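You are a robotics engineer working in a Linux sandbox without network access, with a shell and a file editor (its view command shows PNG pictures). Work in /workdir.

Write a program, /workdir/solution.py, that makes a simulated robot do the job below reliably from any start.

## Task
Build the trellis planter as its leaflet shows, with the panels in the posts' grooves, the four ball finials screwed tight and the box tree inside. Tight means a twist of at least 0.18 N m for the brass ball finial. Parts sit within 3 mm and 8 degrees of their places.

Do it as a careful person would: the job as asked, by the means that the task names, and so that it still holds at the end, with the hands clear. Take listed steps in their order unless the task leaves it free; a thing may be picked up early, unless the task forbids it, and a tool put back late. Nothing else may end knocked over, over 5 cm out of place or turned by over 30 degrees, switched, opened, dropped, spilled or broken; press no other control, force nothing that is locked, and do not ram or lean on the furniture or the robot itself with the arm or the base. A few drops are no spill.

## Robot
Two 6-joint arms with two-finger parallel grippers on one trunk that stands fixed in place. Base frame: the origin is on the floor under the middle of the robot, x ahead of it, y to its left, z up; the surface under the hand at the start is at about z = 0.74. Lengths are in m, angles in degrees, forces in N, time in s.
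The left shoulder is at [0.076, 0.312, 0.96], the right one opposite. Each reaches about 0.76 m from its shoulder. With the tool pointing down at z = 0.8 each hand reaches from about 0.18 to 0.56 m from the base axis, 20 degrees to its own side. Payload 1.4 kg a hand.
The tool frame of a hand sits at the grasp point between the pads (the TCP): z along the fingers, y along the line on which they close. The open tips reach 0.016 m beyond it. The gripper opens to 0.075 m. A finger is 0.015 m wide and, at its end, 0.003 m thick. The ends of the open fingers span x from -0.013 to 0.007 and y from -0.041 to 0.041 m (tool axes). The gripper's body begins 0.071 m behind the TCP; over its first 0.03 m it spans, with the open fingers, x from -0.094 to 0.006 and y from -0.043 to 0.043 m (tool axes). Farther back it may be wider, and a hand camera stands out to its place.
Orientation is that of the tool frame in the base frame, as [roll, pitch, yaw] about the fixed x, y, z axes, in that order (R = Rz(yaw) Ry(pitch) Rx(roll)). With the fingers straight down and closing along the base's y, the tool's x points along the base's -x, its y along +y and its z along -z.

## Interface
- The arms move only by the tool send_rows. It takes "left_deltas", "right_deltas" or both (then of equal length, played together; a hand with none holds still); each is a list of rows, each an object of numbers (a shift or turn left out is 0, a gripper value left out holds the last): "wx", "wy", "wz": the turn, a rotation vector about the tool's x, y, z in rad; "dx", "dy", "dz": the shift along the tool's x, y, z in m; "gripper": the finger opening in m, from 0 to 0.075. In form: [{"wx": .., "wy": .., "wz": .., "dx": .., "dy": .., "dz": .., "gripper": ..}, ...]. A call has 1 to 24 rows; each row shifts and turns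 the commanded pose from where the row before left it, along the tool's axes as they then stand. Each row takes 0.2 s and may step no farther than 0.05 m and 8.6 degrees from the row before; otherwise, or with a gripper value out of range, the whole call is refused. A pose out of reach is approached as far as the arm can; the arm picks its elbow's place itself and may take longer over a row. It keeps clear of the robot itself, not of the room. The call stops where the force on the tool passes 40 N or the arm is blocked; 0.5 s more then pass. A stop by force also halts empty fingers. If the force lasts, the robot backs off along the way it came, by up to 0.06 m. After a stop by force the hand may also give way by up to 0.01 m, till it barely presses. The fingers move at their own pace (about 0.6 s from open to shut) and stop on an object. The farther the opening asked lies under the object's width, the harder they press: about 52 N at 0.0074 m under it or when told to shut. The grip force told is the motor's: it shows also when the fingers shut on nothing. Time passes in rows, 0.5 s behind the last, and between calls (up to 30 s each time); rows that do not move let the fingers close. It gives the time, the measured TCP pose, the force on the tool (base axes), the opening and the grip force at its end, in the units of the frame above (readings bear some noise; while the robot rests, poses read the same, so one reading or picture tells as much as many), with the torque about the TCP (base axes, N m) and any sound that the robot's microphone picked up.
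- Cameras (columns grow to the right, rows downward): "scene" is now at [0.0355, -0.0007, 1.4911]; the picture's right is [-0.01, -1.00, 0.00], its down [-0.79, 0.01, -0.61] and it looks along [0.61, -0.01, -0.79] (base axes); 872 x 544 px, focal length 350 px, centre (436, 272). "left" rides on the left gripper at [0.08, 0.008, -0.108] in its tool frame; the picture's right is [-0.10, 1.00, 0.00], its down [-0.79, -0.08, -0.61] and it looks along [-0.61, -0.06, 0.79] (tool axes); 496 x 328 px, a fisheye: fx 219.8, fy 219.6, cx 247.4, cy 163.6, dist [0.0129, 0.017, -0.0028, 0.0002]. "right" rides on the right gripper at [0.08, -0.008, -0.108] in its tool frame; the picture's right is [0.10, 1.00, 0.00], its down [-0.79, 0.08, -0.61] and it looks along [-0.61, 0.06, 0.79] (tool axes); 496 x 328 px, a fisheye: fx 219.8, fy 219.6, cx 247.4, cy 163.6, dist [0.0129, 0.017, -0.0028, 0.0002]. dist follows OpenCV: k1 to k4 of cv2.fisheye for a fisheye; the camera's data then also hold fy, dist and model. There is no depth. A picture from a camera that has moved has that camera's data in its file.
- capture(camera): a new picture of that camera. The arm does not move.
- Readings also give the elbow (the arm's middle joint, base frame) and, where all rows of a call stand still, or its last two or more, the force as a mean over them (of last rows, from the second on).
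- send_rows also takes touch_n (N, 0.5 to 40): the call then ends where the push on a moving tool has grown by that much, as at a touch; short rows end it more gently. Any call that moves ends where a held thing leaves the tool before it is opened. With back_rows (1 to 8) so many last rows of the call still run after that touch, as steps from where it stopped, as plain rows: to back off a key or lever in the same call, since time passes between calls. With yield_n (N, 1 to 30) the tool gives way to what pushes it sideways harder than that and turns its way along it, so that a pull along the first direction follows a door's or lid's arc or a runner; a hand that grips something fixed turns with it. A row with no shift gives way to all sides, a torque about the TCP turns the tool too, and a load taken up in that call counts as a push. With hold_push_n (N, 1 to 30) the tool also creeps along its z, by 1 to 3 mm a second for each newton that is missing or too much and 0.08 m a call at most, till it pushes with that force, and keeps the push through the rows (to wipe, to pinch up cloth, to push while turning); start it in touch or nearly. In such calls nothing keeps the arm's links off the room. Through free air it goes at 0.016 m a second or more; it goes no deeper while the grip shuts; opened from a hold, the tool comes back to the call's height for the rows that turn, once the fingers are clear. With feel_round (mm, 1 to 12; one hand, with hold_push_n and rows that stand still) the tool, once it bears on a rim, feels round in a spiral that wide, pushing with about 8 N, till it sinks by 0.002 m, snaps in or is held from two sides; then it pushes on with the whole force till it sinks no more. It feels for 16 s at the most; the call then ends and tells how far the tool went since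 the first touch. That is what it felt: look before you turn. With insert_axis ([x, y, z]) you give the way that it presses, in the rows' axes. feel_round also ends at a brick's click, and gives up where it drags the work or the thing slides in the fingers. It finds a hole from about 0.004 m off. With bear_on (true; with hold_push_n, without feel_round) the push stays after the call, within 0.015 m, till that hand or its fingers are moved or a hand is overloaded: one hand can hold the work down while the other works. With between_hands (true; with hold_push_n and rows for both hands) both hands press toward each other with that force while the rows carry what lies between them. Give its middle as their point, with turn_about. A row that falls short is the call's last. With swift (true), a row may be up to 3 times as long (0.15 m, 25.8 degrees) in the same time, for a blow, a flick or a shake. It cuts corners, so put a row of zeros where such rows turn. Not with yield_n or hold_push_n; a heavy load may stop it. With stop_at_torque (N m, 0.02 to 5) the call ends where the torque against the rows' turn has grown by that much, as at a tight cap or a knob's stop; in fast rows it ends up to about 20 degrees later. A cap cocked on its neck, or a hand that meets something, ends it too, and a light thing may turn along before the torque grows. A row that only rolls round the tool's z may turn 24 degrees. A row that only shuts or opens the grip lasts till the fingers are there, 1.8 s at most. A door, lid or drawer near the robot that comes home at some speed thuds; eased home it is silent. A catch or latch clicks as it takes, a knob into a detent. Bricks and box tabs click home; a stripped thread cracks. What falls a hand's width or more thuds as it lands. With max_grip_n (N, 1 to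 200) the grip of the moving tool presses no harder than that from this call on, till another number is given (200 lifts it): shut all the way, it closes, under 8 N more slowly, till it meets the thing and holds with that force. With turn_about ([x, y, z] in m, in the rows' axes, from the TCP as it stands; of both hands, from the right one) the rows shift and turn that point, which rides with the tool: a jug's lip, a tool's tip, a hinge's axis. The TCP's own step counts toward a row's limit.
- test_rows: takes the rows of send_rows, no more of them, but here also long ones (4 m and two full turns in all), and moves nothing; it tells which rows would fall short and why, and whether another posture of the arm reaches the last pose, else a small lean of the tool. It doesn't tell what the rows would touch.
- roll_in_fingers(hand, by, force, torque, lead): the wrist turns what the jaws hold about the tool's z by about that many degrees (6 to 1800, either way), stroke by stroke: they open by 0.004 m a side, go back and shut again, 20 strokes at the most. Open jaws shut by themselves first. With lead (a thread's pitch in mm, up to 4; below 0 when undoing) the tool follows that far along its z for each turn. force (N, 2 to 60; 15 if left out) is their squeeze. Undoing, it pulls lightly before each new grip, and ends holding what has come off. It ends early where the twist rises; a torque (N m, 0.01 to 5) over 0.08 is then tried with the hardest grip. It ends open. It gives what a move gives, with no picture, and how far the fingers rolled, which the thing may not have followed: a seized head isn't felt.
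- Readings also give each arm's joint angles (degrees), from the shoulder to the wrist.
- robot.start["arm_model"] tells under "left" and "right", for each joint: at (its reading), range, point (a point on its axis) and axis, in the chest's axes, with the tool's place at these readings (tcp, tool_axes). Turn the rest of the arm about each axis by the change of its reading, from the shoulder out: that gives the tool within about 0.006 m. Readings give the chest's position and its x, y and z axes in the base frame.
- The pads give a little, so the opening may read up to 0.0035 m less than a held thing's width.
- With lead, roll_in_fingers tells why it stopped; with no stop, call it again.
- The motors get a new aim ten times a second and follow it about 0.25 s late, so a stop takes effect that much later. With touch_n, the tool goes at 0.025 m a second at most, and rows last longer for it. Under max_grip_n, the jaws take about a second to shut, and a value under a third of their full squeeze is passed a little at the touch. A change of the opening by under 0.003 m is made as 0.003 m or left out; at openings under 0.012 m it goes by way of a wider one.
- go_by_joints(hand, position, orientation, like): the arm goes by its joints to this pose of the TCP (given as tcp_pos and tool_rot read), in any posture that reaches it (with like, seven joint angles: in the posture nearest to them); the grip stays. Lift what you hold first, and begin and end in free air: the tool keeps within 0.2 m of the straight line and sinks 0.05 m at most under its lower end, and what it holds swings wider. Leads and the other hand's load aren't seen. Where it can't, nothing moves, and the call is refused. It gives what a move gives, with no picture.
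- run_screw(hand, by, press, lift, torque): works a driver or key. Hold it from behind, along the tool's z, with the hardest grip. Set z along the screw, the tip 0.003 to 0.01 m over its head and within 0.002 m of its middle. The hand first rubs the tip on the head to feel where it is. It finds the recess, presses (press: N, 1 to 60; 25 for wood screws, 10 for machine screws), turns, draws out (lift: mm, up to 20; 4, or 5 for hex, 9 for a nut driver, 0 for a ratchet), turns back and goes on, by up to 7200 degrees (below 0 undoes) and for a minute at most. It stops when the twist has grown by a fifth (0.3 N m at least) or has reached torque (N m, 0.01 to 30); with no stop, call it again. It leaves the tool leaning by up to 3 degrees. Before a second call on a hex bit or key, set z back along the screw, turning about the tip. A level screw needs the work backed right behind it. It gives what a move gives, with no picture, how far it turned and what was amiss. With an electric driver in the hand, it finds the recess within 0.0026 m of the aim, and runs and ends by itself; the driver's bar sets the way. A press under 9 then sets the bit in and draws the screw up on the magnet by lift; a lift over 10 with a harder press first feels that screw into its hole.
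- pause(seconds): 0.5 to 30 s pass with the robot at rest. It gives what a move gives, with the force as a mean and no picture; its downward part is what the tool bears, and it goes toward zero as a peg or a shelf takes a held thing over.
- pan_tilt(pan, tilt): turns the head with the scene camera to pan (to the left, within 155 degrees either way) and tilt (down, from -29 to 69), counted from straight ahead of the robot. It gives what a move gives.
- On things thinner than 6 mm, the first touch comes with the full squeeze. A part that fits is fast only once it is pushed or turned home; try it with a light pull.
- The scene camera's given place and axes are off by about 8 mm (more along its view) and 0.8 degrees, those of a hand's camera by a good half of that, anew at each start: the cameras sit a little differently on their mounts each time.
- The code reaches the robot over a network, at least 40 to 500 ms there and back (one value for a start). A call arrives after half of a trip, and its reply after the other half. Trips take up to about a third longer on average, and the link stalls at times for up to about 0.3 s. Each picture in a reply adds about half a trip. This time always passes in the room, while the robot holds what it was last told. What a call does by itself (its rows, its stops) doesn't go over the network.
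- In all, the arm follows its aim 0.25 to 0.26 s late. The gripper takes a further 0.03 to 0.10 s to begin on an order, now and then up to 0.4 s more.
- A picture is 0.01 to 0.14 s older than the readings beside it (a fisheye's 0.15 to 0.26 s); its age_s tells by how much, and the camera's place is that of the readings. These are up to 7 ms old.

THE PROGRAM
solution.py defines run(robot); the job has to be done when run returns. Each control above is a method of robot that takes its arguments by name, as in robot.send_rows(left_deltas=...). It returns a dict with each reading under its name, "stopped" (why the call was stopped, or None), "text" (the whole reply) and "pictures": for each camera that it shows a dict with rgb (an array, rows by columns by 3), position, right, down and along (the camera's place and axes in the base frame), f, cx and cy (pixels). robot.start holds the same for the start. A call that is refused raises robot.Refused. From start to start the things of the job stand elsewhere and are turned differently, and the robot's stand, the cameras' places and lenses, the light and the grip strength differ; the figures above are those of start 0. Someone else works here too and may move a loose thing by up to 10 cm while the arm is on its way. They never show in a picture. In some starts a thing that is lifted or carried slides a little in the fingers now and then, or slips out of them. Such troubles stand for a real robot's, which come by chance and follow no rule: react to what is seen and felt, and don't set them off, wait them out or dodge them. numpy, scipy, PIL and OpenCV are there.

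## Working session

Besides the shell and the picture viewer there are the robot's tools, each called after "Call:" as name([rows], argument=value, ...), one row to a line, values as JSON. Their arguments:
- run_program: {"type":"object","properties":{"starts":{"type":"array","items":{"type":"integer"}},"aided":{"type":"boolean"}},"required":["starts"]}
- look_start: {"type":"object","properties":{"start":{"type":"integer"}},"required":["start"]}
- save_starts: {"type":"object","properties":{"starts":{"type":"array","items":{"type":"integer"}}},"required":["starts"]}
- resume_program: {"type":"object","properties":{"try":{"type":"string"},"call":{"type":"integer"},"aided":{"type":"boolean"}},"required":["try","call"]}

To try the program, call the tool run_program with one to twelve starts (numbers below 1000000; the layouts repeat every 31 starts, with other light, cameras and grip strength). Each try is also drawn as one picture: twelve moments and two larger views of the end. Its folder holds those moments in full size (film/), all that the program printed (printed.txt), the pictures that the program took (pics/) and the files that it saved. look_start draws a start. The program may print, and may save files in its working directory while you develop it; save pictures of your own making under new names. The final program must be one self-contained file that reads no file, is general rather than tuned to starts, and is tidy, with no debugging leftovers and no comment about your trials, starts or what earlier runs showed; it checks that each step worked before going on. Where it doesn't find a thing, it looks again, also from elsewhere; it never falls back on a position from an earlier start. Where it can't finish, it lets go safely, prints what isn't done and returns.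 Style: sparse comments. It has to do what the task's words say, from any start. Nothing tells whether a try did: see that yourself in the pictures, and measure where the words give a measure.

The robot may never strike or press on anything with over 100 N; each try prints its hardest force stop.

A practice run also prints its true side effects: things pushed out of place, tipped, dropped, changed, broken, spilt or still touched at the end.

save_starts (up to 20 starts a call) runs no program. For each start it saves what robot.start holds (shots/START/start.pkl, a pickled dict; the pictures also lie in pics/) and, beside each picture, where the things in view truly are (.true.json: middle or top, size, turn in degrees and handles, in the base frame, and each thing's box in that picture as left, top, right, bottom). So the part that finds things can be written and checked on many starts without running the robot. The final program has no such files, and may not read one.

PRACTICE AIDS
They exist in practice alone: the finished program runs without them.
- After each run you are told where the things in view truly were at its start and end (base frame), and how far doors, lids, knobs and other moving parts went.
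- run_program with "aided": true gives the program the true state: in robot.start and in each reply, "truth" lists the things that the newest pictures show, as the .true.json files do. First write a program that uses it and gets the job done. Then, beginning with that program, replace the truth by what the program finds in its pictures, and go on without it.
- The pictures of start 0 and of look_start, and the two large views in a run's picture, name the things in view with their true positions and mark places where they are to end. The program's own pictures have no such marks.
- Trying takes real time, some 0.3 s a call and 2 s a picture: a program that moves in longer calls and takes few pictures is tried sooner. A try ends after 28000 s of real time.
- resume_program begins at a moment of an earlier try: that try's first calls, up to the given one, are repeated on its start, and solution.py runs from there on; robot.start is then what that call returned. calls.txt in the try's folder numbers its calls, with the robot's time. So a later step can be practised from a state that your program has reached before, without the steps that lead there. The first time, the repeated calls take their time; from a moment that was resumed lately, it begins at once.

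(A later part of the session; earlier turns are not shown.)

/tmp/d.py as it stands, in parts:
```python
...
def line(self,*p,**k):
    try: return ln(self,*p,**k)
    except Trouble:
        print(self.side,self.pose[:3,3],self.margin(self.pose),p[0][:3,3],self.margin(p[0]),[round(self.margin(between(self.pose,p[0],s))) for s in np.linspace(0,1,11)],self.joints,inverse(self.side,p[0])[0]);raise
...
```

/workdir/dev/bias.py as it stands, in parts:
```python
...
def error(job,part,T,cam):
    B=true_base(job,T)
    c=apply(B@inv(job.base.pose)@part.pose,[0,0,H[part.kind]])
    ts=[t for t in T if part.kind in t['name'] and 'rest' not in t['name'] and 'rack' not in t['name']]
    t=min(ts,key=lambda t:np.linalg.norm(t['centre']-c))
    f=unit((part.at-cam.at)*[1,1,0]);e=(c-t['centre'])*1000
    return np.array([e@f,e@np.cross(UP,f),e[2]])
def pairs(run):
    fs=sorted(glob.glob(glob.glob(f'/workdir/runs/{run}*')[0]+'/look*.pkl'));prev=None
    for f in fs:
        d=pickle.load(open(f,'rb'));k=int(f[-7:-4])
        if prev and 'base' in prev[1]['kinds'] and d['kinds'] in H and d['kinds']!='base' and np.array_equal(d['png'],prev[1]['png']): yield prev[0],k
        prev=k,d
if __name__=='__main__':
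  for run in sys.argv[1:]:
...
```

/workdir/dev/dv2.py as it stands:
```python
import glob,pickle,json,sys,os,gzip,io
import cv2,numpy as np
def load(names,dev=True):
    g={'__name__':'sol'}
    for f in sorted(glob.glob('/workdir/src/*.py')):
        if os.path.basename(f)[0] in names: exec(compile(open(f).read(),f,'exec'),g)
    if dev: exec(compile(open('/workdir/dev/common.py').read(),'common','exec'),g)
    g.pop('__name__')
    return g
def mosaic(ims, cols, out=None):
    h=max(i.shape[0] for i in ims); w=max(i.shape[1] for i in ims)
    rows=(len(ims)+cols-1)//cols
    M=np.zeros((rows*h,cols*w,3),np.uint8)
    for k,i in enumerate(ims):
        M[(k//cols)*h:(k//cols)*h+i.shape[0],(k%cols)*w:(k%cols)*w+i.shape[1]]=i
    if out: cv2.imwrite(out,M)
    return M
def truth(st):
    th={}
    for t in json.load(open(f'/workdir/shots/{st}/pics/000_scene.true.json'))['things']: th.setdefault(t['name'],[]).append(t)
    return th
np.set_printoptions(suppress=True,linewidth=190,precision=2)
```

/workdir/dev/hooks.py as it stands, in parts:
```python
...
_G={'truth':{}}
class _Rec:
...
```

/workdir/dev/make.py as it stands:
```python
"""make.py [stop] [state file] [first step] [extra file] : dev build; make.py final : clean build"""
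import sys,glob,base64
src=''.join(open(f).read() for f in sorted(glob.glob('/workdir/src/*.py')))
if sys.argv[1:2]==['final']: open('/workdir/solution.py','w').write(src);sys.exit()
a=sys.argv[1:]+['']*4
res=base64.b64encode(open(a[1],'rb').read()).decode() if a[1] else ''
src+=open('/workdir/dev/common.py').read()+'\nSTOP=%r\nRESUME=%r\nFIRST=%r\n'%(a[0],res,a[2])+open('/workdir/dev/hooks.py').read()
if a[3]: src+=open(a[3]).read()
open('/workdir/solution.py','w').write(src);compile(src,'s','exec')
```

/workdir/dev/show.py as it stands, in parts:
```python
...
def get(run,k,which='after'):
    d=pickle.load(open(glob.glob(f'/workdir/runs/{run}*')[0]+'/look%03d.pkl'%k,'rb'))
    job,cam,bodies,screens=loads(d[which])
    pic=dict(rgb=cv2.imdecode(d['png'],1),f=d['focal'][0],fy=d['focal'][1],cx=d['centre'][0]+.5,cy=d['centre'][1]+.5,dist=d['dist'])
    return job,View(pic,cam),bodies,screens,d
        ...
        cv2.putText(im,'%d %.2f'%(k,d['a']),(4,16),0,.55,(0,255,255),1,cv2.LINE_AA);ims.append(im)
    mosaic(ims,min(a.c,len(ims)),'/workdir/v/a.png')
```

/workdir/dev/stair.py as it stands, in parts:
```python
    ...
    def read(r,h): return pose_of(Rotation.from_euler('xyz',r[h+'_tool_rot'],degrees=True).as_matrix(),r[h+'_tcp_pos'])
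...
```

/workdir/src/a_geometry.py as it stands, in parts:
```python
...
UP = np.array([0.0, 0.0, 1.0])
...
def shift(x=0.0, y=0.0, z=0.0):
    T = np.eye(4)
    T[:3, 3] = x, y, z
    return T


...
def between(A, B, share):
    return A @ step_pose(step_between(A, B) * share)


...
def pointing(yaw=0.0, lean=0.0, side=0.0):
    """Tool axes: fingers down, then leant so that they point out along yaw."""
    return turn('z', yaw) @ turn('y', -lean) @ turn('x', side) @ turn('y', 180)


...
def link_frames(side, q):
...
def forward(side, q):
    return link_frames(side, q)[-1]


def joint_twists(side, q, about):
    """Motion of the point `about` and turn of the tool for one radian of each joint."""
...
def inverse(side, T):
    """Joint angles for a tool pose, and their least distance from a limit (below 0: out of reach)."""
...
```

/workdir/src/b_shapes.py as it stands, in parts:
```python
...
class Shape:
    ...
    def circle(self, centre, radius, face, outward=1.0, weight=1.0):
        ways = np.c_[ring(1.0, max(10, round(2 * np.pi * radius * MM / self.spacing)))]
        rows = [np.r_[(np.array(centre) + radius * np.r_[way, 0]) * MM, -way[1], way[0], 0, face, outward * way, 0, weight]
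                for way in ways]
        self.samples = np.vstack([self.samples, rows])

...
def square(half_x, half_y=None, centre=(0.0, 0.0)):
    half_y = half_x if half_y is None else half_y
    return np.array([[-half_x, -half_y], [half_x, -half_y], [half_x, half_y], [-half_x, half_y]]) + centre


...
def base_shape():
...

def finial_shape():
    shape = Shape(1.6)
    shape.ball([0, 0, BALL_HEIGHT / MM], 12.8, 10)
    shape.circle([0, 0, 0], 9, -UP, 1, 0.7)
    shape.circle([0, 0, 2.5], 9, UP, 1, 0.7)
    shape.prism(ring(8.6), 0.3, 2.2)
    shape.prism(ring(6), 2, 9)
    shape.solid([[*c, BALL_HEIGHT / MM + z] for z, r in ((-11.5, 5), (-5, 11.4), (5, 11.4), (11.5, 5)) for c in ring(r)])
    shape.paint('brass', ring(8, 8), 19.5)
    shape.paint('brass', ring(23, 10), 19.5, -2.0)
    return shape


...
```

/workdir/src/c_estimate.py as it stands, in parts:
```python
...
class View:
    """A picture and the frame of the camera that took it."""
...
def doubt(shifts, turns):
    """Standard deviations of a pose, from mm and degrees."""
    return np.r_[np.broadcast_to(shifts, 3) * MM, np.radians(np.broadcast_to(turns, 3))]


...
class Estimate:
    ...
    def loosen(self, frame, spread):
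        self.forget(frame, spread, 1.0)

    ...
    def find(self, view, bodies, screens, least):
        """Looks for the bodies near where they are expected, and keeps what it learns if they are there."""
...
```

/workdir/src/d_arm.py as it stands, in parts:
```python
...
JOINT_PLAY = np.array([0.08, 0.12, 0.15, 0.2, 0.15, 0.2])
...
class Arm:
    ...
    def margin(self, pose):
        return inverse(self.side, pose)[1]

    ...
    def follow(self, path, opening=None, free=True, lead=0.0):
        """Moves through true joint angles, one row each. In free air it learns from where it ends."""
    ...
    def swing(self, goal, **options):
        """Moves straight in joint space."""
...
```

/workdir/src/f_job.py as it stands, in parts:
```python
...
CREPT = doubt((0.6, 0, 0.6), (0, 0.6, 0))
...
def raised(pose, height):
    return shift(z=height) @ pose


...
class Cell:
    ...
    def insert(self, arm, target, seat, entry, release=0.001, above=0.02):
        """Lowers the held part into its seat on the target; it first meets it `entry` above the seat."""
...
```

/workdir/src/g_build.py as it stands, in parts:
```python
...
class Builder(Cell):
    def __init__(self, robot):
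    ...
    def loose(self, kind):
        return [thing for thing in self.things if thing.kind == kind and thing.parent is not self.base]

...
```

Call:
resume_program(try="020_start17", call=81, aided=true)

```text
start 17: the program ran to its end; ended at 439 s after 77 calls; force stops 0; side effects: tp post0 is still touched; picture: runs/021_start17/film.png
truly, at the start (base frame, m): slate base middle [0.566, 0.026, 0.807], turned -56.0 degrees; grooved corner post middle [0.298, 0.314, 0.791], turned -111.0 degrees; trellis panel middle [0.344, 0.436, 0.792], turned -111.0 degrees; grooved corner post middle [0.352, 0.294, 0.791], turned -21.0 degrees; trellis panel middle [0.398, 0.415, 0.792], turned -111.0 degrees; grooved corner post middle [0.406, 0.273, 0.791], turned 69.0 degrees; trellis panel middle [0.452, 0.395, 0.792], turned -111.0 degrees; grooved corner post middle [0.46, 0.253, 0.791], turned 159.0 degrees; trellis panel middle [0.507, 0.374, 0.792], turned -111.0 degrees; square top rim middle [0.352, -0.131, 0.762], turned -108.0 degrees; potted box tree middle [0.619, -0.19, 0.838], turned -111.0 degrees; brass ball finial middle [0.43, -0.266, 0.756], turned -83.0 degrees; brass ball finial middle [0.288, -0.312, 0.756], turned -102.0 degrees; brass ball finial middle [0.527, -0.323, 0.756], turned -119.0 degrees; brass ball finial middle [0.577, -0.385, 0.756], turned -88.0 degrees; rim rest middle [0.352, -0.131, 0.748], turned -108.0 degrees
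truly, at the end (base frame, m): slate base middle [0.328, 0.062, 0.807], turned -80.0 degrees; grooved corner post middle [0.372, 0.128, 0.932], turned -170.0 degrees; trellis panel middle [0.344, 0.436, 0.792], turned -111.0 degrees; grooved corner post middle [0.352, 0.294, 0.791], turned -21.0 degrees; trellis panel middle [0.398, 0.415, 0.792], turned -111.0 degrees; grooved corner post middle [0.406, 0.273, 0.791], turned 69.0 degrees; trellis panel middle [0.452, 0.395, 0.792], turned -111.0 degrees; grooved corner post middle [0.46, 0.253, 0.791], turned 159.0 degrees; trellis panel middle [0.507, 0.374, 0.792], turned -111.0 degrees; square top rim middle [0.352, -0.131, 0.762], turned -108.0 degrees; potted box tree middle [0.619, -0.19, 0.838], turned -111.0 degrees; brass ball finial middle [0.43, -0.266, 0.756], turned -83.0 degrees; brass ball finial middle [0.288, -0.312, 0.756], turned -102.0 degrees; brass ball finial middle [0.527, -0.323, 0.756], turned -119.0 degrees; brass ball finial middle [0.577, -0.385, 0.756], turned -88.0 degrees; panel rack middle [0.406, 0.354, 0.753], turned -111.0 degrees
000000023
felt [-2.8 2.0 44.0 | 1.7 -0.7 -0.2] TRUE [-57.2  55.8  72. ] yaw 0 tilt 2
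resync [-2.8 2.0 43.9 | 1.7 -0.7 -0.2] TRUE [-57.2  55.8  72. ] yaw 0 tilt 2
   look 529 call 158 base 0.83 moved [-1.7 -0.6  0. ] [-0.   0.1 -0.2] (0.2s)
   look 530 call 158 post 0.80 moved [ 0. -0.  0.] [-0. -0. -0.] (0.1s)
Traceback (most recent call last):
  File "solution.py", line 1629, in run
    try: step();break
         ~~~~^^
  File "solution.py", line 1421, in set_post
    self.insert(arm, self.base, seat, STUD_TOP - SLAB_TOP, release)
    ~~~~~~~~~~~^^^^^^^^^^^^^^^^^^^^^^^^^^^^^^^^^^^^^^^^^^^^^^^^^^^^
  File "solution.py", line 1659, in _insert
    raise SystemError('end')
SystemError: end
left errors [ 1.373  0.484 -0.804 -0.893  1.366 -2.844] friction [0.525 1.155 0.978 0.925 0.677 0.578] sag [ 0.067 -0.157 -0.127 -0.013  0.05   0.048]
right errors [-2.806  0.996 -0.105  4.607  0.743  3.489] friction [0.416 1.214 1.046 0.832 0.669 0.63 ] sag [ 0.005  0.019 -0.06  -0.145 -0.081 -0.016]
```

```bash
cd /workdir && cut -c1-420 runs/021_start17/printed.txt | grep -vE '^(   look|$)' | head -44
```

```text
== post 1 call 81
plan 3.4000000000000004
way left [3.0 -0.0 78.5 | 180.0 10.0 -0.0] [56.0 56.0 26.0 | 0.0 0.0 180.0] 0.002
start 0 0 8 5 [-0.4 -0.1 107.6 | -0.2 -0.2 0.3] TRUE [-56.7  52.6 136. ] yaw 1 tilt 1
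   !! 103 send_rows stopped in row 3 (left hand): it sank and bears again, or is held from two sides; the commanded pose is now the measured one ['the left tool went since the first touch: [0.0066, -0.002, -0.0523]', 'stopped in row 3 (left hand): it sank and bears again, or is held from two sides; the commanded pose is now the measured one']
{'stopped': 'stopped in row 3 (left hand): it sank and bears again, or is held from two sides; the commanded pose is now the measured one', 'time': 257.2, 'the left tool went since the first touch': [0.0066, -0.002, -0.0523], 'head pan, tilt': [0.1, 62.0], 'stopped in row 3 (left hand)': 'it sank and bears again, or is held from two sides; the commanded pose is now the measured one'} [-0.1, -0.4, 0.3] dt 12.699999999
felt [-2.0 1.0 53.0 | -1.9 -2.3 0.1] TRUE [-55.   56.4  81. ] yaw 0 tilt 2
resync [-1.9 0.9 53.0 | -1.9 -2.3 0.1] TRUE [-55.   56.4  81. ] yaw 0 tilt 2
start 3 0 8 5 [-3.5 1.3 111.3 | 0.1 0.2 -0.0] TRUE [-57.2  55.8 140. ] yaw 0 tilt 1
   !! 113 send_rows None ['the left tool went since the first touch: [0.0013, -0.0005, -0.0123]']
{'stopped': None, 'time': 290.6, 'the left tool went since the first touch': [0.0013, -0.0005, -0.0123], 'head pan, tilt': [0.1, 62.0]} [-2.4, -0.7, -0.7] dt 15.300000000000011
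felt [-2.7 2.2 33.4 | 0.1 -0.4 -0.0] TRUE [-56.2  55.6  61. ] yaw 0 tilt 1
resync [-2.7 2.2 33.3 | 0.1 -0.4 -0.0] TRUE [-56.2  55.6  61. ] yaw 0 tilt 1
start -1 0 8 5 [2.0 -0.3 108.8 | 0.1 0.1 0.0] TRUE [-57.1  50.7 138. ] yaw 0 tilt 1
   !! 123 send_rows None ['the left tool went since the first touch: [0.0017, 0.0018, 0.0]']
{'stopped': None, 'time': 326.7, 'the left tool went since the first touch': [0.0017, 0.0018, 0.0], 'head pan, tilt': [0.1, 62.0]} [-5.3, 1.3, 9.8] dt 17.899999999999977
felt [-0.6 -0.1 102.9 | 1.9 -0.1 -0.2] TRUE [-57.9  51.8 133. ] yaw 0 tilt 2
resync [-0.4 0.6 104.0 | 2.1 -0.0 -0.3] TRUE [-57.9  51.8 133. ] yaw 0 tilt 2
start 3 3 8 6 [-2.4 -1.8 109.0 | 0.2 0.1 0.0] TRUE [-59.3  55.1 137. ] yaw 0 tilt 1
   !! 133 send_rows stopped in row 3 (left hand): it sank and bears again, or is held from two sides; the commanded pose is now the measured one ['the left tool went since the first touch: [0.003, -0.0062, -0.0497]', 'stopped in row 3 (left hand): it sank and bears again, or is held from two sides; the commanded pose is now the measured one']
{'stopped': 'stopped in row 3 (left hand): it sank and bears again, or is held from two sides; the commanded pose is now the measured one', 'time': 363.5, 'the left tool went since the first touch': [0.003, -0.0062, -0.0497], 'head pan, tilt': [0.1, 62.0], 'stopped in row 3 (left hand)': 'it sank and bears again, or is held from two sides; the commanded pose is now the measured one'} [1.7, 0.2, 1.8] dt 19.60000000000
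felt [-2.8 0.7 55.2 | -2.2 -0.6 -0.1] TRUE [-55.2  55.4  83. ] yaw 0 tilt 2
resync [-2.9 0.4 55.0 | -2.3 -0.6 -0.1] TRUE [-55.2  55.4  83. ] yaw 0 tilt 2
start 6 -2 4 6 [-5.6 3.9 109.7 | 0.1 0.2 0.0] TRUE [-52.7  58.  139. ] yaw 0 tilt 1
   !! 143 send_rows None ['the left tool went since the first touch: [-0.0004, 0.0037, 0.0001]']
{'stopped': None, 'time': 399.7, 'the left tool went since the first touch': [-0.0004, 0.0037, 0.0001], 'head pan, tilt': [0.1, 62.0]} [-2.1, 0.4, 2.7] dt 18.099999999999966
felt [-7.8 0.7 104.0 | 1.1 1.3 0.3] TRUE [-55.9  57.6 133. ] yaw 0 tilt 3
resync [-7.7 1.1 104.2 | 1.2 1.3 0.2] TRUE [-55.9  57.6 133. ] yaw 0 tilt 3
start 0 0 4 6 [0.5 0.9 107.4 | -0.0 -0.1 0.1] TRUE [-55.9  51.5 136. ] yaw 0 tilt 1
   !! 153 send_rows stopped in row 3 (left hand): it sank and bears again, or is held from two sides; the commanded pose is now the measured one ['the left tool went since the first touch: [0.0039, 0.0024, -0.0606]', 'stopped in row 3 (left hand): it sank and bears again, or is held from two sides; the commanded pose is now the measured one']
{'stopped': 'stopped in row 3 (left hand): it sank and bears again, or is held from two sides; the commanded pose is now the measured one', 'time': 434.5, 'the left tool went since the first touch': [0.0039, 0.0024, -0.0606], 'head pan, tilt': [0.1, 62.0], 'stopped in row 3 (left hand)': 'it sank and bears again, or is held from two sides; the commanded pose is now the measured one'} [0.8, -0.4, 1.1] dt 18.1000000000
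felt [-2.8 2.0 44.0 | 1.7 -0.7 -0.2] TRUE [-57.2  55.8  72. ] yaw 0 tilt 2
resync [-2.8 2.0 43.9 | 1.7 -0.7 -0.2] TRUE [-57.2  55.8  72. ] yaw 0 tilt 2
Traceback (most recent call last):
  File "solution.py", line 1629, in run
    try: step();break
         ~~~~^^
  File "solution.py", line 1421, in set_post
    self.insert(arm, self.base, seat, STUD_TOP - SLAB_TOP, release)
    ~~~~~~~~~~~^^^^^^^^^^^^^^^^^^^^^^^^^^^^^^^^^^^^^^^^^^^^^^^^^^^^
  File "solution.py", line 1659, in _insert
    raise SystemError('end')
SystemError: end
left errors [ 1.373  0.484 -0.804 -0.893  1.366 -2.844] friction [0.525 1.155 0.978 0.925 0.677 0.578] sag [ 0.067 -0.157 -0.127 -0.013  0.05   0.048]
```

```bash
cd /workdir/dev && cat > bias2.py <<'E'
from bias import *
import show,functools
G=show.get.__globals__
SRC=View.__init__.__globals__
@functools.lru_cache(None)
def cases(runs,kinds):
    out=[]
    for run in runs:
        last=-9
        for a,b in pairs(run):
            d=pickle.load(open(glob.glob(f'/workdir/runs/{run}*')[0]+'/look%03d.pkl'%b,'rb'))
            if d['kinds'] in kinds:
                n=n+1 if b-last==2 else 0;last=b
                if n==1: out.append((run,a,b))
    return out
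def trial(name,cs,loose=None,reps=1):
    E=[]
    for run,a,b in cs:
        job,v,bodies,screens,d=get(run,a,'blob');arm=[x for x in job.arms.values() if x.held][0]
        if loose: loose(job,arm)
        s=job.estimate.find(v,bodies,screens,0.3);job.estimate.loosen(arm.palm,CREPT);s2=job.estimate.find(v,[arm.held],screens,0.3)
        E.append(error(job,arm.held,d['truth'],v.camera))
    E=np.array(E);print('%-26s'%name,'mean',E.mean(0),'sd',E.std(0),' fwd',E[:,0].round(1),flush=True);return E
def setshape(kind,shape): SRC['SHAPES'][kind]=shape
RUNS=('020_start0','020_start3','020_start9','020_start17','020_start29')
if __name__=='__main__':
    cs=cases(RUNS,('post',))
    trial('as is',cs)
    lb=lambda j,a:j.estimate.loosen(j.base,doubt(3,1.5))
    lp=lambda j,a:j.estimate.loosen(a.palm,doubt((3,.5,3),(1,2,1)))
    trial('free base',cs,lb);trial('free post',cs,lp);trial('free both',cs,lambda j,a:(lb(j,a),lp(j,a)))
    s=base_shape()
    for c in square(56): s.circle([*c,133],2.5,UP,1,1.5)
    setshape('base',s)
    trial('tips',cs);trial('tips free base',cs,lb);trial('tips free both',cs,lambda j,a:(lb(j,a),lp(j,a)))
E
time python bias2.py
```

```text
as is                      mean [ 1.15  0.27 -1.12] sd [1.29 0.51 0.84]  fwd [ 2.  -0.7  0.3 -0.5 -0.3  0.2  2.8  0.5  1.3  1.5  0.5  4.4  1.1  1.1  1.7  2.6]
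free base                  mean [ 1.03 -0.18 -1.77] sd [1.26 0.87 1.13]  fwd [ 0.5 -1.   2.5 -0.3 -0.6  1.   1.9  0.   2.7  0.8  1.   0.9 -0.2  3.7  2.2  1.3]
free post                  mean [ 1.48  0.29 -1.43] sd [1.38 0.52 0.94]  fwd [ 2.4 -0.6  0.7 -0.5  0.2  1.   3.2  0.7  1.5  1.9  0.7  5.   1.2  1.3  2.1  2.8]
free both                  mean [ 1.36 -0.16 -2.08] sd [1.31 0.88 1.23]  fwd [ 0.9 -0.9  2.9 -0.3 -0.1  1.8  2.3  0.2  2.9  1.3  1.2  1.6 -0.   3.9  2.6  1.5]
tips                       mean [ 1.15  0.23 -1.15] sd [1.31 0.53 0.85]  fwd [ 2.  -0.6  0.3 -0.6 -0.3  0.2  2.9  0.5  1.4  1.5  0.5  4.3  1.1  1.1  1.7  2.6]
tips free base             mean [ 1.09 -0.36 -1.82] sd [1.33 0.82 1.11]  fwd [ 1.8 -1.   2.7 -0.9 -0.3  2.5  2.4 -0.   2.6  0.9  0.8  0.6 -0.2  3.4  0.6  1.6]
tips free both             mean [ 1.42 -0.33 -2.13] sd [1.41 0.83 1.21]  fwd [ 2.2 -0.9  3.1 -0.9  0.3  3.2  2.8  0.2  2.8  1.3  1.   1.2 -0.1  3.7  1.   1.8]
real	1m53.842s
user	1m39.630s
sys	0m22.705s
```

```bash
cd /workdir/dev && cat > /tmp/b3.py <<'E'
import sys;sys.path.insert(0,'/workdir/dev')
from bias2 import *
import inspect
src=open('/workdir/src/b_shapes.py').read()
def variant(fn,*subs):
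    a=src.index('def '+fn);b=src.index('\n\n\n',a);s=src[a:b]
    for x,y in subs:
        assert x in s,x
        s=s.replace(x,y)
    g=dict(SRC);exec(s,g);return g[fn]()
if __name__=='__main__':
  if sys.argv[1]=='a':
    cs=cases(RUNS,('post',))
    for sh,tu in((.7,.2),(1,.4)):
        trial('base %s %s'%(sh,tu),cs,lambda j,a:j.estimate.loosen(j.base,doubt(sh,tu)))
    trial('play',cs,lambda j,a:j.estimate.loosen(a.tool,JOINT_PLAY*2))
    setshape('base',variant('base_shape',('75.3','75.8'),('75.6','76')))
    trial('75.8 free',cs,lambda j,a:j.estimate.loosen(j.base,doubt(3,1.5)))
    trial('75.8 mid',cs,lambda j,a:j.estimate.loosen(j.base,doubt(1,.4)))
  else:
    cs=cases(RUNS,('finial',));cs=[(r,a,b) for r in RUNS for a,b in pairs(r) if get(r,b)[4]['kinds']=='finial']
    lp=lambda j,a:j.estimate.loosen(a.palm,doubt((4,.5,4),(0,0,0)))
    trial('as is',cs);trial('free',cs,lp)
    trial('free base',cs,lambda j,a:j.estimate.loosen(j.base,doubt(3,1.5)))
    for r in (13,13.3):
        setshape('finial',variant('finial_shape',('12.8',str(r))));trial('free %s'%r,cs,lp)
E
(OMP_NUM_THREADS=1 python /tmp/b3.py a > /tmp/a.txt 2>&1 &  OMP_NUM_THREADS=1 python /tmp/b3.py b > /tmp/b.txt 2>&1; wait); cat /tmp/a.txt /tmp/b.txt
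```

```text
base 0.7 0.2               mean [ 1.16  0.2  -1.21] sd [1.26 0.56 0.81]  fwd [ 1.9 -0.7  0.2 -0.4 -0.3  0.4  2.6  0.5  1.5  1.4  0.6  4.4  0.9  1.5  1.8  2.3]
base 1 0.4                 mean [ 1.22  0.04 -1.36] sd [1.19 0.64 0.83]  fwd [ 1.7 -0.8  1.1 -0.4 -0.3  0.7  2.4  0.5  1.9  1.3  0.8  4.   0.5  2.2  1.9  2. ]
play                       mean [ 1.21  0.21 -1.27] sd [1.22 0.5  0.76]  fwd [ 2.  -0.7  0.6 -0.5 -0.1  0.5  2.7  0.6  1.6  1.6  0.5  4.2  0.8  1.6  1.7  2.1]
75.8 free                  mean [ 0.79 -0.21 -0.52] sd [1.45 1.13 0.88]  fwd [ 0.5 -1.6  2.1 -0.8 -1.5  1.3  2.3 -0.5  2.6  1.1  0.4  0.6 -0.6  3.5  2.   1.2]
75.8 mid                   mean [ 0.98 -0.05 -0.55] sd [1.32 0.8  0.73]  fwd [ 1.5 -1.3  0.9 -0.5 -1.   0.6  2.4 -0.1  1.7  1.2  0.5  3.8  0.2  2.1  1.7  2. ]
as is                      mean [-1.82 -0.79  2.62] sd [0.43 0.51 0.7 ]  fwd [-1.5 -1.6 -1.9 -1.7 -2.1 -1.1 -1.9 -2.4 -0.8 -1.8 -1.5 -2.4 -1.3 -2.2 -1.7 -2.2 -2.3 -2.3 -1.8]
free                       mean [-1.98 -0.8   2.75] sd [0.76 0.51 0.54]  fwd [-1.5 -1.3 -3.1 -0.5 -3.2 -0.4 -2.5 -1.7 -1.4 -2.6 -1.8 -2.5 -1.4 -2.6 -1.6 -2.5 -2.4 -2.5 -1.9]
free base                  mean [-1.71 -0.74  2.53] sd [0.36 0.63 0.75]  fwd [-1.6 -1.8 -2.  -1.4 -2.1 -1.1 -1.9 -2.2 -0.9 -1.8 -1.3 -1.7 -1.2 -2.1 -1.6 -2.1 -1.9 -2.  -1.6]
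free 13                    mean [-0.99 -0.84  1.86] sd [0.62 0.5  0.58]  fwd [-0.7 -0.5 -0.4 -0.3 -0.6  0.4 -1.2 -0.8 -0.6 -1.7 -0.8 -2.  -0.6 -1.8 -1.  -1.7 -1.6 -1.7 -1.3]
free 13.3                  mean [ 0.55 -0.87  0.43] sd [0.67 0.5  0.47]  fwd [ 0.9  1.3  0.8  1.4  1.   2.   1.1  1.   0.8 -0.2  0.6 -0.4  0.5 -0.4  0.3 -0.2 -0.1 -0.2  0.1]
```

```bash
cd /workdir/dev && cat > mv.py <<'E'
from dv2 import *
globals().update(load('ab'))
def moves(pat):
    for r in sorted(glob.glob(f'/workdir/runs/{pat}*')):
        if os.path.exists(r+'/moves.pkl'):
            for m in pickle.load(open(r+'/moves.pkl','rb')): m['run']=r.split('/')[-1];yield m
if __name__=='__main__':
    rows={}
    for m in moves(sys.argv[1]):
        A,B,E=(forward(m['side'],q) for q in (m['start'],m['path'][-1],m['end']))
        d=(B-A)[:3,3]*1000;e=(E-B)[:3,3]*1000
        kind=('free' if m['k'].get('free',True) else 'touch','long' if np.linalg.norm(d)>45 else ('down' if d[2]<0 else 'up')+('>15' if np.linalg.norm(d)>15 else '<15'),m['held'])
        rows.setdefault(kind,[]).append(np.r_[e,m['end']-m['path'][-1]])
    for k in sorted(rows,key=str):
        r=np.array(rows[k]);print('%-34s'%(k,),'%3d'%len(r),'mean',r.mean(0)[:3],'rms',np.sqrt((r**2).mean(0)))
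E
python mv.py 020
```

```text
('free', 'down<15', 'finial')       10 mean [-0.28 -0.24 -1.71] rms [0.76 0.63 3.24 0.05 0.24 0.49 0.31 0.1  0.04]
('free', 'down<15', 'panel')         9 mean [ 0.1  -0.3   0.45] rms [0.57 0.67 0.98 0.06 0.18 0.31 0.21 0.08 0.12]
('free', 'down<15', 'post')         47 mean [-0.12  0.05 -0.61] rms [0.59 0.55 2.33 0.07 0.3  0.39 0.29 0.1  0.11]
('free', 'down<15', 'rim')           3 mean [0.9  0.32 0.9 ] rms [1.55 0.97 1.74 0.08 0.2  0.3  0.31 0.35 0.12]
('free', 'down<15', None)           44 mean [-0.39 -0.02 -1.15] rms [1.24 0.65 2.64 0.07 0.34 0.47 0.33 0.07 0.12]
('free', 'down>15', 'finial')        1 mean [1.17 1.18 1.54] rms [1.17 1.18 1.54 0.03 0.02 0.39 0.12 0.   0.08]
('free', 'down>15', 'panel')         8 mean [-0.14 -0.35 -0.53] rms [0.65 0.74 1.85 0.09 0.34 0.38 0.21 0.11 0.11]
('free', 'down>15', 'rim')           1 mean [-1.73 -2.66 -4.89] rms [1.73 2.66 4.89 0.06 0.3  0.72 0.22 0.44 0.05]
('free', 'down>15', None)            4 mean [-0.23  0.04 -1.21] rms [1.01 0.58 3.89 0.06 0.27 0.81 0.61 0.13 0.04]
('free', 'long', 'finial')           4 mean [-1.24  0.98  1.26] rms [1.49 1.96 3.12 0.03 0.38 0.88 0.37 0.39 0.08]
('free', 'long', 'panel')           16 mean [0.25 0.34 0.16] rms [1.01 0.74 1.93 0.08 0.5  0.8  0.53 0.11 0.16]
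('free', 'long', 'post')            32 mean [ 0.1   0.31 -0.72] rms [1.3  0.75 3.05 0.09 0.3  0.67 0.33 0.14 0.13]
('free', 'long', 'rim')              4 mean [-0.42 -0.61 -3.13] rms [0.74 0.86 3.2  0.08 0.34 0.37 0.3  0.05 0.13]
('free', 'long', None)             159 mean [-0.12 -0.06 -0.04] rms [1.43 0.97 2.55 0.12 0.44 0.54 0.33 0.14 0.15]
('free', 'up<15', None)              1 mean [ 0.56 -0.84  1.  ] rms [0.56 0.84 1.   0.   0.24 0.56 0.39 0.01 0.01]
('free', 'up>15', 'finial')          2 mean [ 0.02 -0.09 -0.05] rms [1.34 0.25 1.25 0.   0.06 0.32 0.26 0.01 0.03]
('free', 'up>15', 'panel')           8 mean [-0.17  0.13 -1.2 ] rms [1.15 0.39 2.28 0.01 0.39 0.53 0.37 0.16 0.  ]
('free', 'up>15', 'post')           16 mean [-1.06  0.16 -3.73] rms [1.37 0.22 4.41 0.   0.49 0.39 0.36 0.03 0.02]
('free', 'up>15', 'rim')             2 mean [-2.79 -0.64 -6.93] rms [2.79 0.64 6.94 0.   0.79 0.38 0.36 0.04 0.  ]
('free', 'up>15', None)             36 mean [ 0.13 -0.19  0.42] rms [0.59 0.71 1.23 0.05 0.21 0.31 0.21 0.02 0.05]
('touch', 'down<15', 'base')         3 mean [2.26 0.64 0.51] rms [2.46 7.02 0.55 0.36 0.25 0.03 1.07 1.46 0.7 ]
('touch', 'down<15', 'finial')       3 mean [-0.89 -1.18  6.64] rms [0.98 1.5  6.96 0.05 0.63 0.67 1.11 0.08 0.03]
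('touch', 'down<15', 'panel')        5 mean [-0.44  0.62  0.76] rms [0.83 1.04 1.91 0.05 0.27 0.19 0.46 0.07 0.07]
('touch', 'down<15', 'post')        17 mean [-0.4  -0.04  2.63] rms [0.95 1.06 3.82 0.05 0.43 0.59 0.9  0.07 0.09]
('touch', 'down<15', 'rim')          3 mean [ 0.81 -0.25  1.06] rms [0.91 0.66 1.28 0.04 0.11 0.36 0.38 0.33 0.17]
('touch', 'down<15', None)          10 mean [-0.07 -0.28 -0.17] rms [0.75 0.53 2.65 0.05 0.44 0.51 0.34 0.06 0.12]
('touch', 'down>15', 'base')        11 mean [4.53 0.67 1.  ] rms [6.89 4.24 1.87 0.46 0.43 0.27 1.53 0.82 0.97]
('touch', 'down>15', 'finial')       6 mean [-0.7  -0.86  7.77] rms [0.81 0.99 8.02 0.02 0.84 0.71 1.16 0.05 0.1 ]
('touch', 'down>15', 'panel')       32 mean [-0.08  0.03 -0.2 ] rms [0.42 0.44 2.2  0.04 0.36 0.41 0.5  0.09 0.14]
('touch', 'down>15', 'post')        75 mean [ 0.09 -0.29  1.8 ] rms [0.77 0.72 4.02 0.05 0.41 0.53 0.73 0.13 0.11]
('touch', 'down>15', 'rim')          1 mean [ 0.67 -0.19 -0.52] rms [0.67 0.19 0.52 0.07 0.   0.1  0.22 0.02 0.12]
('touch', 'down>15', None)          37 mean [-0.23  0.   -0.05] rms [0.76 0.54 1.17 0.05 0.22 0.35 0.26 0.05 0.11]
('touch', 'long', 'base')           27 mean [14.59 -0.35  0.12] rms [16.81  6.53  1.64  0.83  0.6   0.46  3.44  1.67  1.26]
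('touch', 'up<15', 'base')           5 mean [ 3.85 -3.28 -0.6 ] rms [4.17 3.77 0.71 0.4  0.11 0.25 1.05 0.87 0.62]
('touch', 'up<15', 'finial')         4 mean [ 0.02 -0.08 -0.17] rms [0.45 0.72 1.38 0.03 0.07 0.39 0.26 0.03 0.05]
('touch', 'up>15', 'base')          10 mean [ 9.93  2.06 -0.65] rms [11.77  8.03  0.87  0.6   0.59  0.53  2.8   1.18  0.77]
('touch', 'up>15', 'finial')         4 mean [0.4  0.39 2.33] rms [0.79 1.   4.27 0.04 0.51 0.15 0.22 0.09 0.07]
('touch', 'up>15', 'panel')          1 mean [-0.11  0.23  0.23] rms [0.11 0.23 0.23 0.02 0.16 0.3  0.32 0.05 0.13]
('touch', 'up>15', 'post')          18 mean [-0.35 -0.01  0.27] rms [0.75 0.47 1.45 0.05 0.29 0.37 0.33 0.04 0.12]
```

```bash
cd /workdir/dev && cat > mv2.py <<'E'
from mv import *
BACKLASH = np.array([0.13, 0.08, 0.08, 0.05, 0.05, 0.1])
R=[]
for m in moves('020'):
    if not m['k'].get('free',True): continue
    path=np.vstack([m['start'],m['path']]);sp=np.diff(path,axis=0);pace=np.abs(sp).max(1,keepdims=True)
    way=np.clip(sp/(pace+1e-6)*pace.sum()/.1,-1,1)[-1]
    lag=way*m['friction']+m['sag']-(m['end']-path[-1])
    q=path[-1];F=link_frames(m['side'],q);s=m['side']
    lev=np.array([joint_twists(s,q,p)[2] for p in (F[2][:3,3],F[3][:3,3],F[4][:3,3],F[-1][:3,3])])
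    R.append(dict(run=m['run']+s,way=way,lag=lag,lev=lev,held=m['held'],travel=sp[-8:].sum(0),total=sp.sum(0),last=sp[-1],err=m['end']-path[-1],force=m['force'],q=q,side=s,rows=len(sp)))
pickle.dump(R,open('/tmp/R.pkl','wb'))
for j in (1,2,3):
    D=[r for r in R if abs(r['travel'][j])>1.0 and abs(r['way'][j])==1 and r['way'][j]*r['travel'][j]>0]
    runs=sorted({r['run'] for r in D});y=np.array([r['lag'][j] for r in D]);w=np.array([r['way'][j] for r in D])
    one=np.array([[r['run']==k for k in runs] for r in D],float);L=np.array([r['lev'][:,j] for r in D])
    Hd=np.array([[r['held']==k for k in('post','panel','rim','finial')] for r in D],float)*L[:,3:]
    tr=np.array([r['travel'][j] for r in D]);ls=np.array([r['last'][j] for r in D])
    print('joint',j,len(D),'current rms',np.sqrt(np.mean([r['err'][j]**2 for r in D])).round(2))
    def fit(name,*cols):
        A=np.column_stack([one,one*w[:,None],*cols]);c=np.linalg.lstsq(A,y,rcond=None)[0];res=y-A@c
        print('  %-22s rms %.2f'%(name,np.sqrt((res**2).sum()/(len(y)-np.linalg.matrix_rank(A)))),c[2*len(runs):]);return res,c
    r,c=fit('const');print(c.reshape(2,-1))
    fit('load',Hd);fit('load+grav',Hd,L[:,3]);fit('+fric(grav)',Hd,L[:,3],L[:,3]*w);fit('+all lev',Hd,L,L*w[:,None])
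    fit('+travel',Hd,L[:,3],L[:,3]*w,np.tanh(tr/5),np.tanh(tr/20),ls)
E
python mv2.py
```

```text
joint 1 247 current rms 0.4
  const                  rms 0.35 []
[[-0.12 -0.06  0.01  0.1   0.14 -0.32 -0.12  0.01 -0.05 -0.1 ]
 [ 1.37  1.33  0.91  1.34  1.52  1.17  1.3   1.3   1.29  1.34]]
  load                   rms 0.34 [0.61 0.18 1.04 0.65]
  load+grav              rms 0.34 [0.54 0.14 1.   0.61 0.41]
  +fric(grav)            rms 0.29 [ 0.07 -0.15  0.65  0.62  0.46 -2.57]
  +all lev               rms 0.28 [  0.    -0.37   0.45   0.56  -0.81   7.36 -11.38   4.8   -3.93  -0.15  -0.12   0.52]
  +travel                rms 0.29 [ 0.11 -0.09  0.69  0.59  0.34 -2.6   0.03 -0.21  0.14]
joint 2 383 current rms 0.52
  const                  rms 0.49 []
[[-0.15 -0.21 -0.1  -0.24 -0.35  0.03 -0.2  -0.23 -0.36 -0.29]
 [ 0.92  0.94  0.76  1.01  1.13  1.04  0.96  1.04  0.88  0.88]]
  load                   rms 0.49 [0.25 0.51 1.39 0.34]
  load+grav              rms 0.49 [0.24 0.51 1.42 0.33 0.16]
  +fric(grav)            rms 0.49 [0.24 0.51 1.41 0.32 0.17 0.13]
  +all lev               rms 0.49 [ 0.26  0.56  1.23  0.13  0.    0.32 -1.86  0.66  0.    8.23 -6.57  1.82]
  +travel                rms 0.49 [ 0.26  0.62  1.51  0.49  0.18  0.74  0.13 -0.26  0.34]
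joint 3 390 current rms 0.33
  const                  rms 0.32 []
[[-0.08 -0.03 -0.08 -0.01  0.08 -0.12  0.03  0.07  0.17 -0.03]
 [ 0.7   0.81  0.84  0.74  0.9   0.99  0.77  0.6   0.66  0.82]]
  load                   rms 0.32 [ 0.55 -0.17  6.76  1.34]
  load+grav              rms 0.32 [ 0.21 -0.68  6.25  0.92  0.48]
  +fric(grav)            rms 0.31 [-0.   -0.62  6.05  1.37  0.69 -1.3 ]
  +all lev               rms 0.31 [-0.07 -0.82  4.57  5.08  0.63  0.    6.14 -0.93 -4.52  0.   -7.81  1.2 ]
  +travel                rms 0.31 [-0.15 -0.6   6.17 -0.83  0.99 -0.68  0.14 -0.24  0.43]
```

```bash
cd /workdir/dev && python - <<'E'
import pickle,numpy as np,cv2
R=pickle.load(open('/tmp/R.pkl','rb'))
try:
    import matplotlib;matplotlib.use('Agg');import matplotlib.pyplot as plt
except Exception as e: print(e);raise SystemExit
f,ax=plt.subplots(3,4,figsize=(17,10))
for i,j in enumerate((1,2,3)):
    for k,run in enumerate(('020_start0left','020_start9left','020_start29left')):
        D=[r for r in R if r['run']==run and abs(r['travel'][j])>1.0 and abs(r['way'][j])==1 and r['way'][j]*r['travel'][j]>0]
        ax[i,k].scatter([r['q'][j] for r in D],[r['lag'][j] for r in D],c=[np.log(abs(r['total'][j])+.1) for r in D],s=14);ax[i,k].set_title('%s j%d'%(run,j))
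    D=[r for r in R if abs(r['way'][j])==1]
    ax[i,3].scatter([r['travel'][j] for r in D],[r['lag'][j] for r in D],s=6);ax[i,3].set_xlim(-15,15)
plt.tight_layout();plt.savefig('/workdir/v/a.png',dpi=85)
E
```

```text
No module named 'matplotlib'
```

```bash
cd /workdir/dev && cat > plot.py <<'E'
import numpy as np,cv2
def scatter(x,y,c=None,title='',xl=None,yl=None,W=400,Hh=300):
    im=np.full((Hh,W,3),255,np.uint8);x=np.array(x,float);y=np.array(y,float)
    xl=xl or (x.min(),x.max());yl=yl or (y.min(),y.max())
    P=lambda a,b:(int(10+(a-xl[0])/(xl[1]-xl[0])*(W-20)),int(Hh-10-(b-yl[0])/(yl[1]-yl[0])*(Hh-30)))
    for v in np.arange(np.ceil(yl[0]),yl[1]+1e-9): cv2.line(im,P(xl[0],v),P(xl[1],v),(215,215,215) if v else (150,150,150))
    c=np.zeros(len(x)) if c is None else (np.array(c)-np.min(c))/(np.ptp(c)+1e-9)
    for a,b,k in zip(x,y,c): cv2.circle(im,P(a,b),2,(int(255*(1-k)),0,int(255*k)),-1,cv2.LINE_AA)
    cv2.putText(im,'%s x %.1f..%.1f y %.1f..%.1f'%(title,*xl,*yl),(4,13),0,.42,(0,0,0),1,cv2.LINE_AA);return im
E
python - <<'E'
import pickle
from plot import *
from dv2 import mosaic
R=pickle.load(open('/tmp/R.pkl','rb'));ims=[]
for j in (1,2,3):
    for run in ('020_start0left','020_start9left','020_start29left'):
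        D=[r for r in R if r['run']==run and abs(r['travel'][j])>1.0 and abs(r['way'][j])==1 and r['way'][j]*r['travel'][j]>0]
        ims.append(scatter([r['q'][j] for r in D],[r['lag'][j] for r in D],[np.log(abs(r['total'][j])+.1) for r in D],'%s j%d'%(run[4:],j),yl=(-2.5,2.5)))
    D=[r for r in R if abs(r['way'][j])==1]
    ims.append(scatter([r['travel'][j] for r in D],[r['lag'][j] for r in D],None,'travel',(-15,15),(-2.5,2.5)))
mosaic(ims,4,'/workdir/v/a.png')
E
```

```text
(no output)
```

View /workdir/v/a.png

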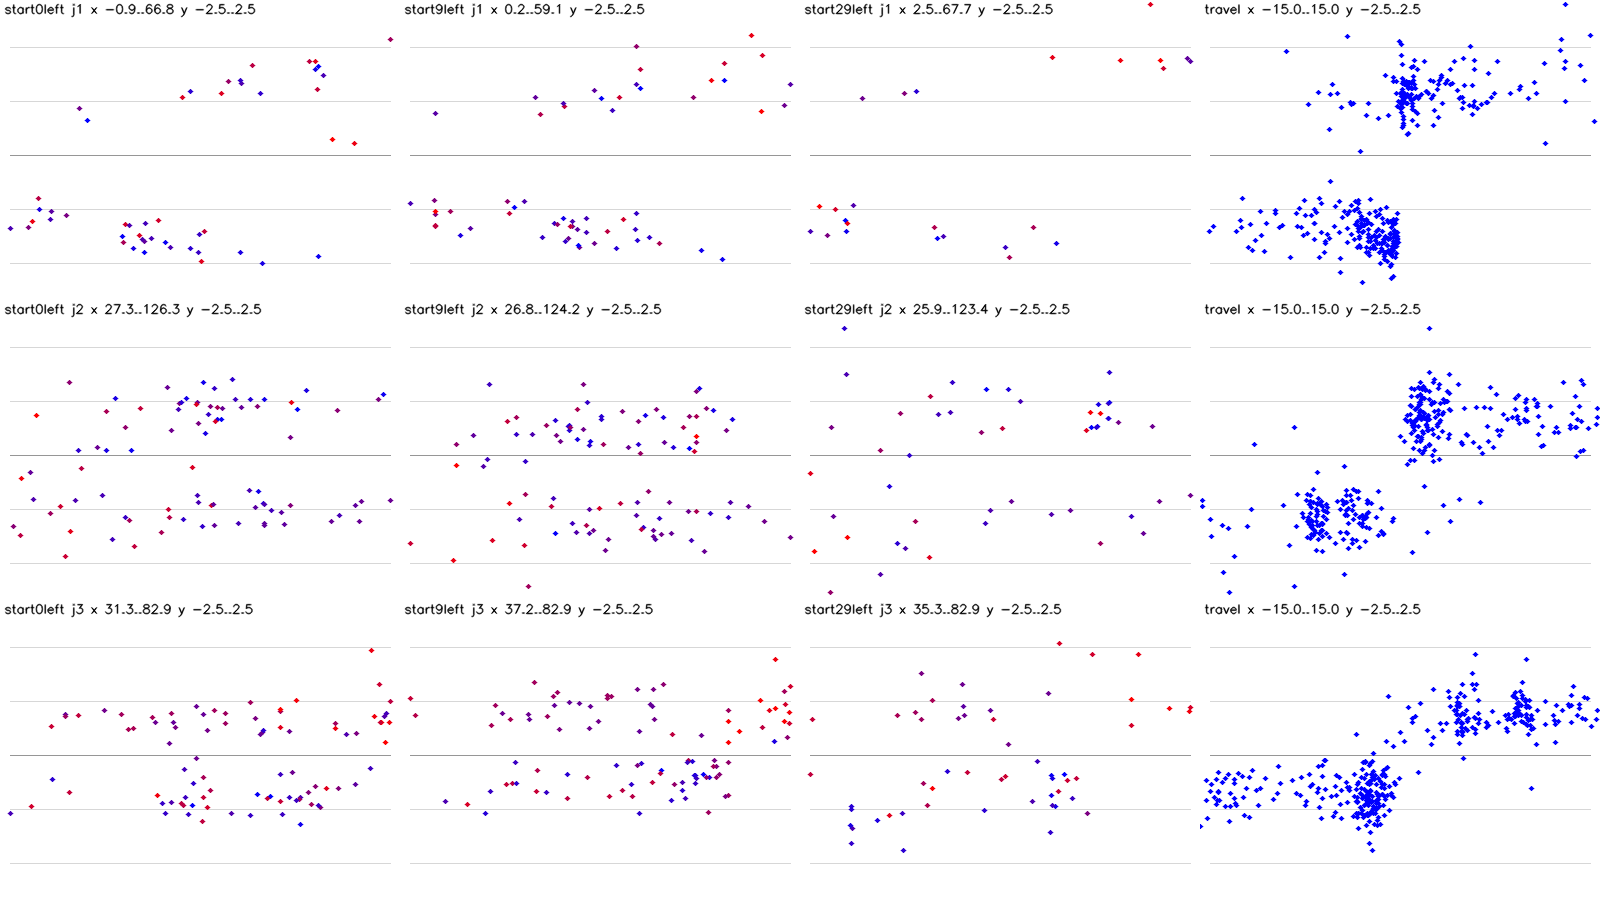

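```bash
cd /workdir/dev && python - <<'E'
import pickle,numpy as np
np.set_printoptions(precision=2,suppress=True,linewidth=180)
R=pickle.load(open('/tmp/R.pkl','rb'))
P=np.exp(np.linspace(np.log(1.5),np.log(120),6000))
for j in (1,2,3):
  tot=0
  for run in ('020_start0left','020_start9left','020_start29left','020_start3left'):
    D=[r for r in R if r['run']==run and abs(r['travel'][j])>1.0 and abs(r['way'][j])==1 and r['way'][j]*r['travel'][j]>0]
    y=np.array([r['lag'][j] for r in D]);w=np.array([r['way'][j] for r in D]);q=np.array([r['q'][j]+r['err'][j] for r in D]);L=np.array([r['lev'][3,j] for r in D])
    A0=np.c_[np.ones(len(y)),w,w*L];r0=y-A0@np.linalg.lstsq(A0,y,rcond=None)[0]
    out=[]
    for mod in (1,w):
        s=[]
        for p in P:
            A=np.c_[A0,mod*np.cos(2*np.pi*q/p),mod*np.sin(2*np.pi*q/p)];s.append((y-A@np.linalg.lstsq(A,y,rcond=None)[0]).std())
        out.append((round(P[np.argmin(s)],2),round(min(s),2)))
    print(j,run,len(y),'rms %.2f'%r0.std(),out,'lag1 corr %.2f'%np.corrcoef(r0[1:],r0[:-1])[0,1], 'with way %.2f'%np.corrcoef((r0*w)[1:],(r0*w)[:-1])[0,1])
E
```

```text
1 020_start0left 49 rms 0.34 [(np.float64(12.29), np.float64(0.3)), (np.float64(2.33), np.float64(0.3))] lag1 corr 0.02 with way 0.16
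1 020_start9left 60 rms 0.28 [(np.float64(17.5), np.float64(0.25)), (np.float64(1.85), np.float64(0.25))] lag1 corr 0.14 with way -0.18
1 020_start29left 25 rms 0.26 [(np.float64(16.87), np.float64(0.21)), (np.float64(5.26), np.float64(0.2))] lag1 corr -0.05 with way 0.39
1 020_start3left 26 rms 0.24 [(np.float64(3.84), np.float64(0.19)), (np.float64(3.05), np.float64(0.19))] lag1 corr -0.27 with way -0.25
2 020_start0left 88 rms 0.49 [(np.float64(4.46), np.float64(0.46)), (np.float64(6.22), np.float64(0.46))] lag1 corr -0.01 with way 0.00
2 020_start9left 96 rms 0.43 [(np.float64(4.26), np.float64(0.4)), (np.float64(2.56), np.float64(0.41))] lag1 corr 0.06 with way 0.04
2 020_start29left 52 rms 0.72 [(np.float64(2.56), np.float64(0.65)), (np.float64(24.13), np.float64(0.67))] lag1 corr 0.26 with way -0.19
2 020_start3left 43 rms 0.35 [(np.float64(2.59), np.float64(0.31)), (np.float64(10.34), np.float64(0.28))] lag1 corr -0.10 with way -0.20
3 020_start0left 88 rms 0.34 [(np.float64(2.19), np.float64(0.33)), (np.float64(1.88), np.float64(0.33))] lag1 corr -0.05 with way -0.10
3 020_start9left 97 rms 0.29 [(np.float64(3.12), np.float64(0.28)), (np.float64(3.05), np.float64(0.29))] lag1 corr 0.18 with way 0.04
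3 020_start29left 54 rms 0.39 [(np.float64(2.53), np.float64(0.36)), (np.float64(29.15), np.float64(0.34))] lag1 corr 0.16 with way 0.09
3 020_start3left 44 rms 0.20 [(np.float64(1.88), np.float64(0.16)), (np.float64(1.5), np.float64(0.16))] lag1 corr 0.05 with way -0.17
```

```bash
cd /workdir && cat > dev/x_prof.py <<'E'

def run(robot):
    np.set_printoptions(suppress=True,linewidth=200,precision=2)
    rec=_Rec(robot);job=Builder(rec);_G['job']=job;arm=job.arms['left'];rng=np.random.default_rng(1);out=[]
    PROF={'1':[1],'2':[1,1],'3':[1,1,1],'6':[1]*6,'12':[1]*12,'e':[.35,.7,.7,.35,.15],'d':[1,.5,.2,.08],'a':[.3,.6,1]}
    for k in range(20):
        while True:
            T=shift(rng.uniform(.25,.42),rng.uniform(0,.3),rng.uniform(.93,.97))@pointing(rng.uniform(-90,0),rng.uniform(10,30))
            if arm.margin(T)>8 and arm.margin(raised(T,.02))>5: break
        arm.swing(T,free=False)
        for name in rng.permutation(list(PROF)):
            arm.line(shift(*rng.normal(0,.0015,3))@raised(T,.016),free=False)
            s=arm.pose;sh=np.cumsum(PROF[name])/np.sum(PROF[name])
            arm.follow([inverse('left',between(s,T,x))[0] for x in sh],free=False)
            out.append((name,np.r_[(arm.pose-T)[:3,3]*1000,arm.joints-inverse('left',T)[0]]))
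    for name in PROF:
        r=np.array([o for n,o in out if n==name]);print('%3s'%name,'mean',r.mean(0),'sd',r.std(0))
E
python dev/make.py '' '' '' dev/x_prof.py
```

```text
(no output)
```

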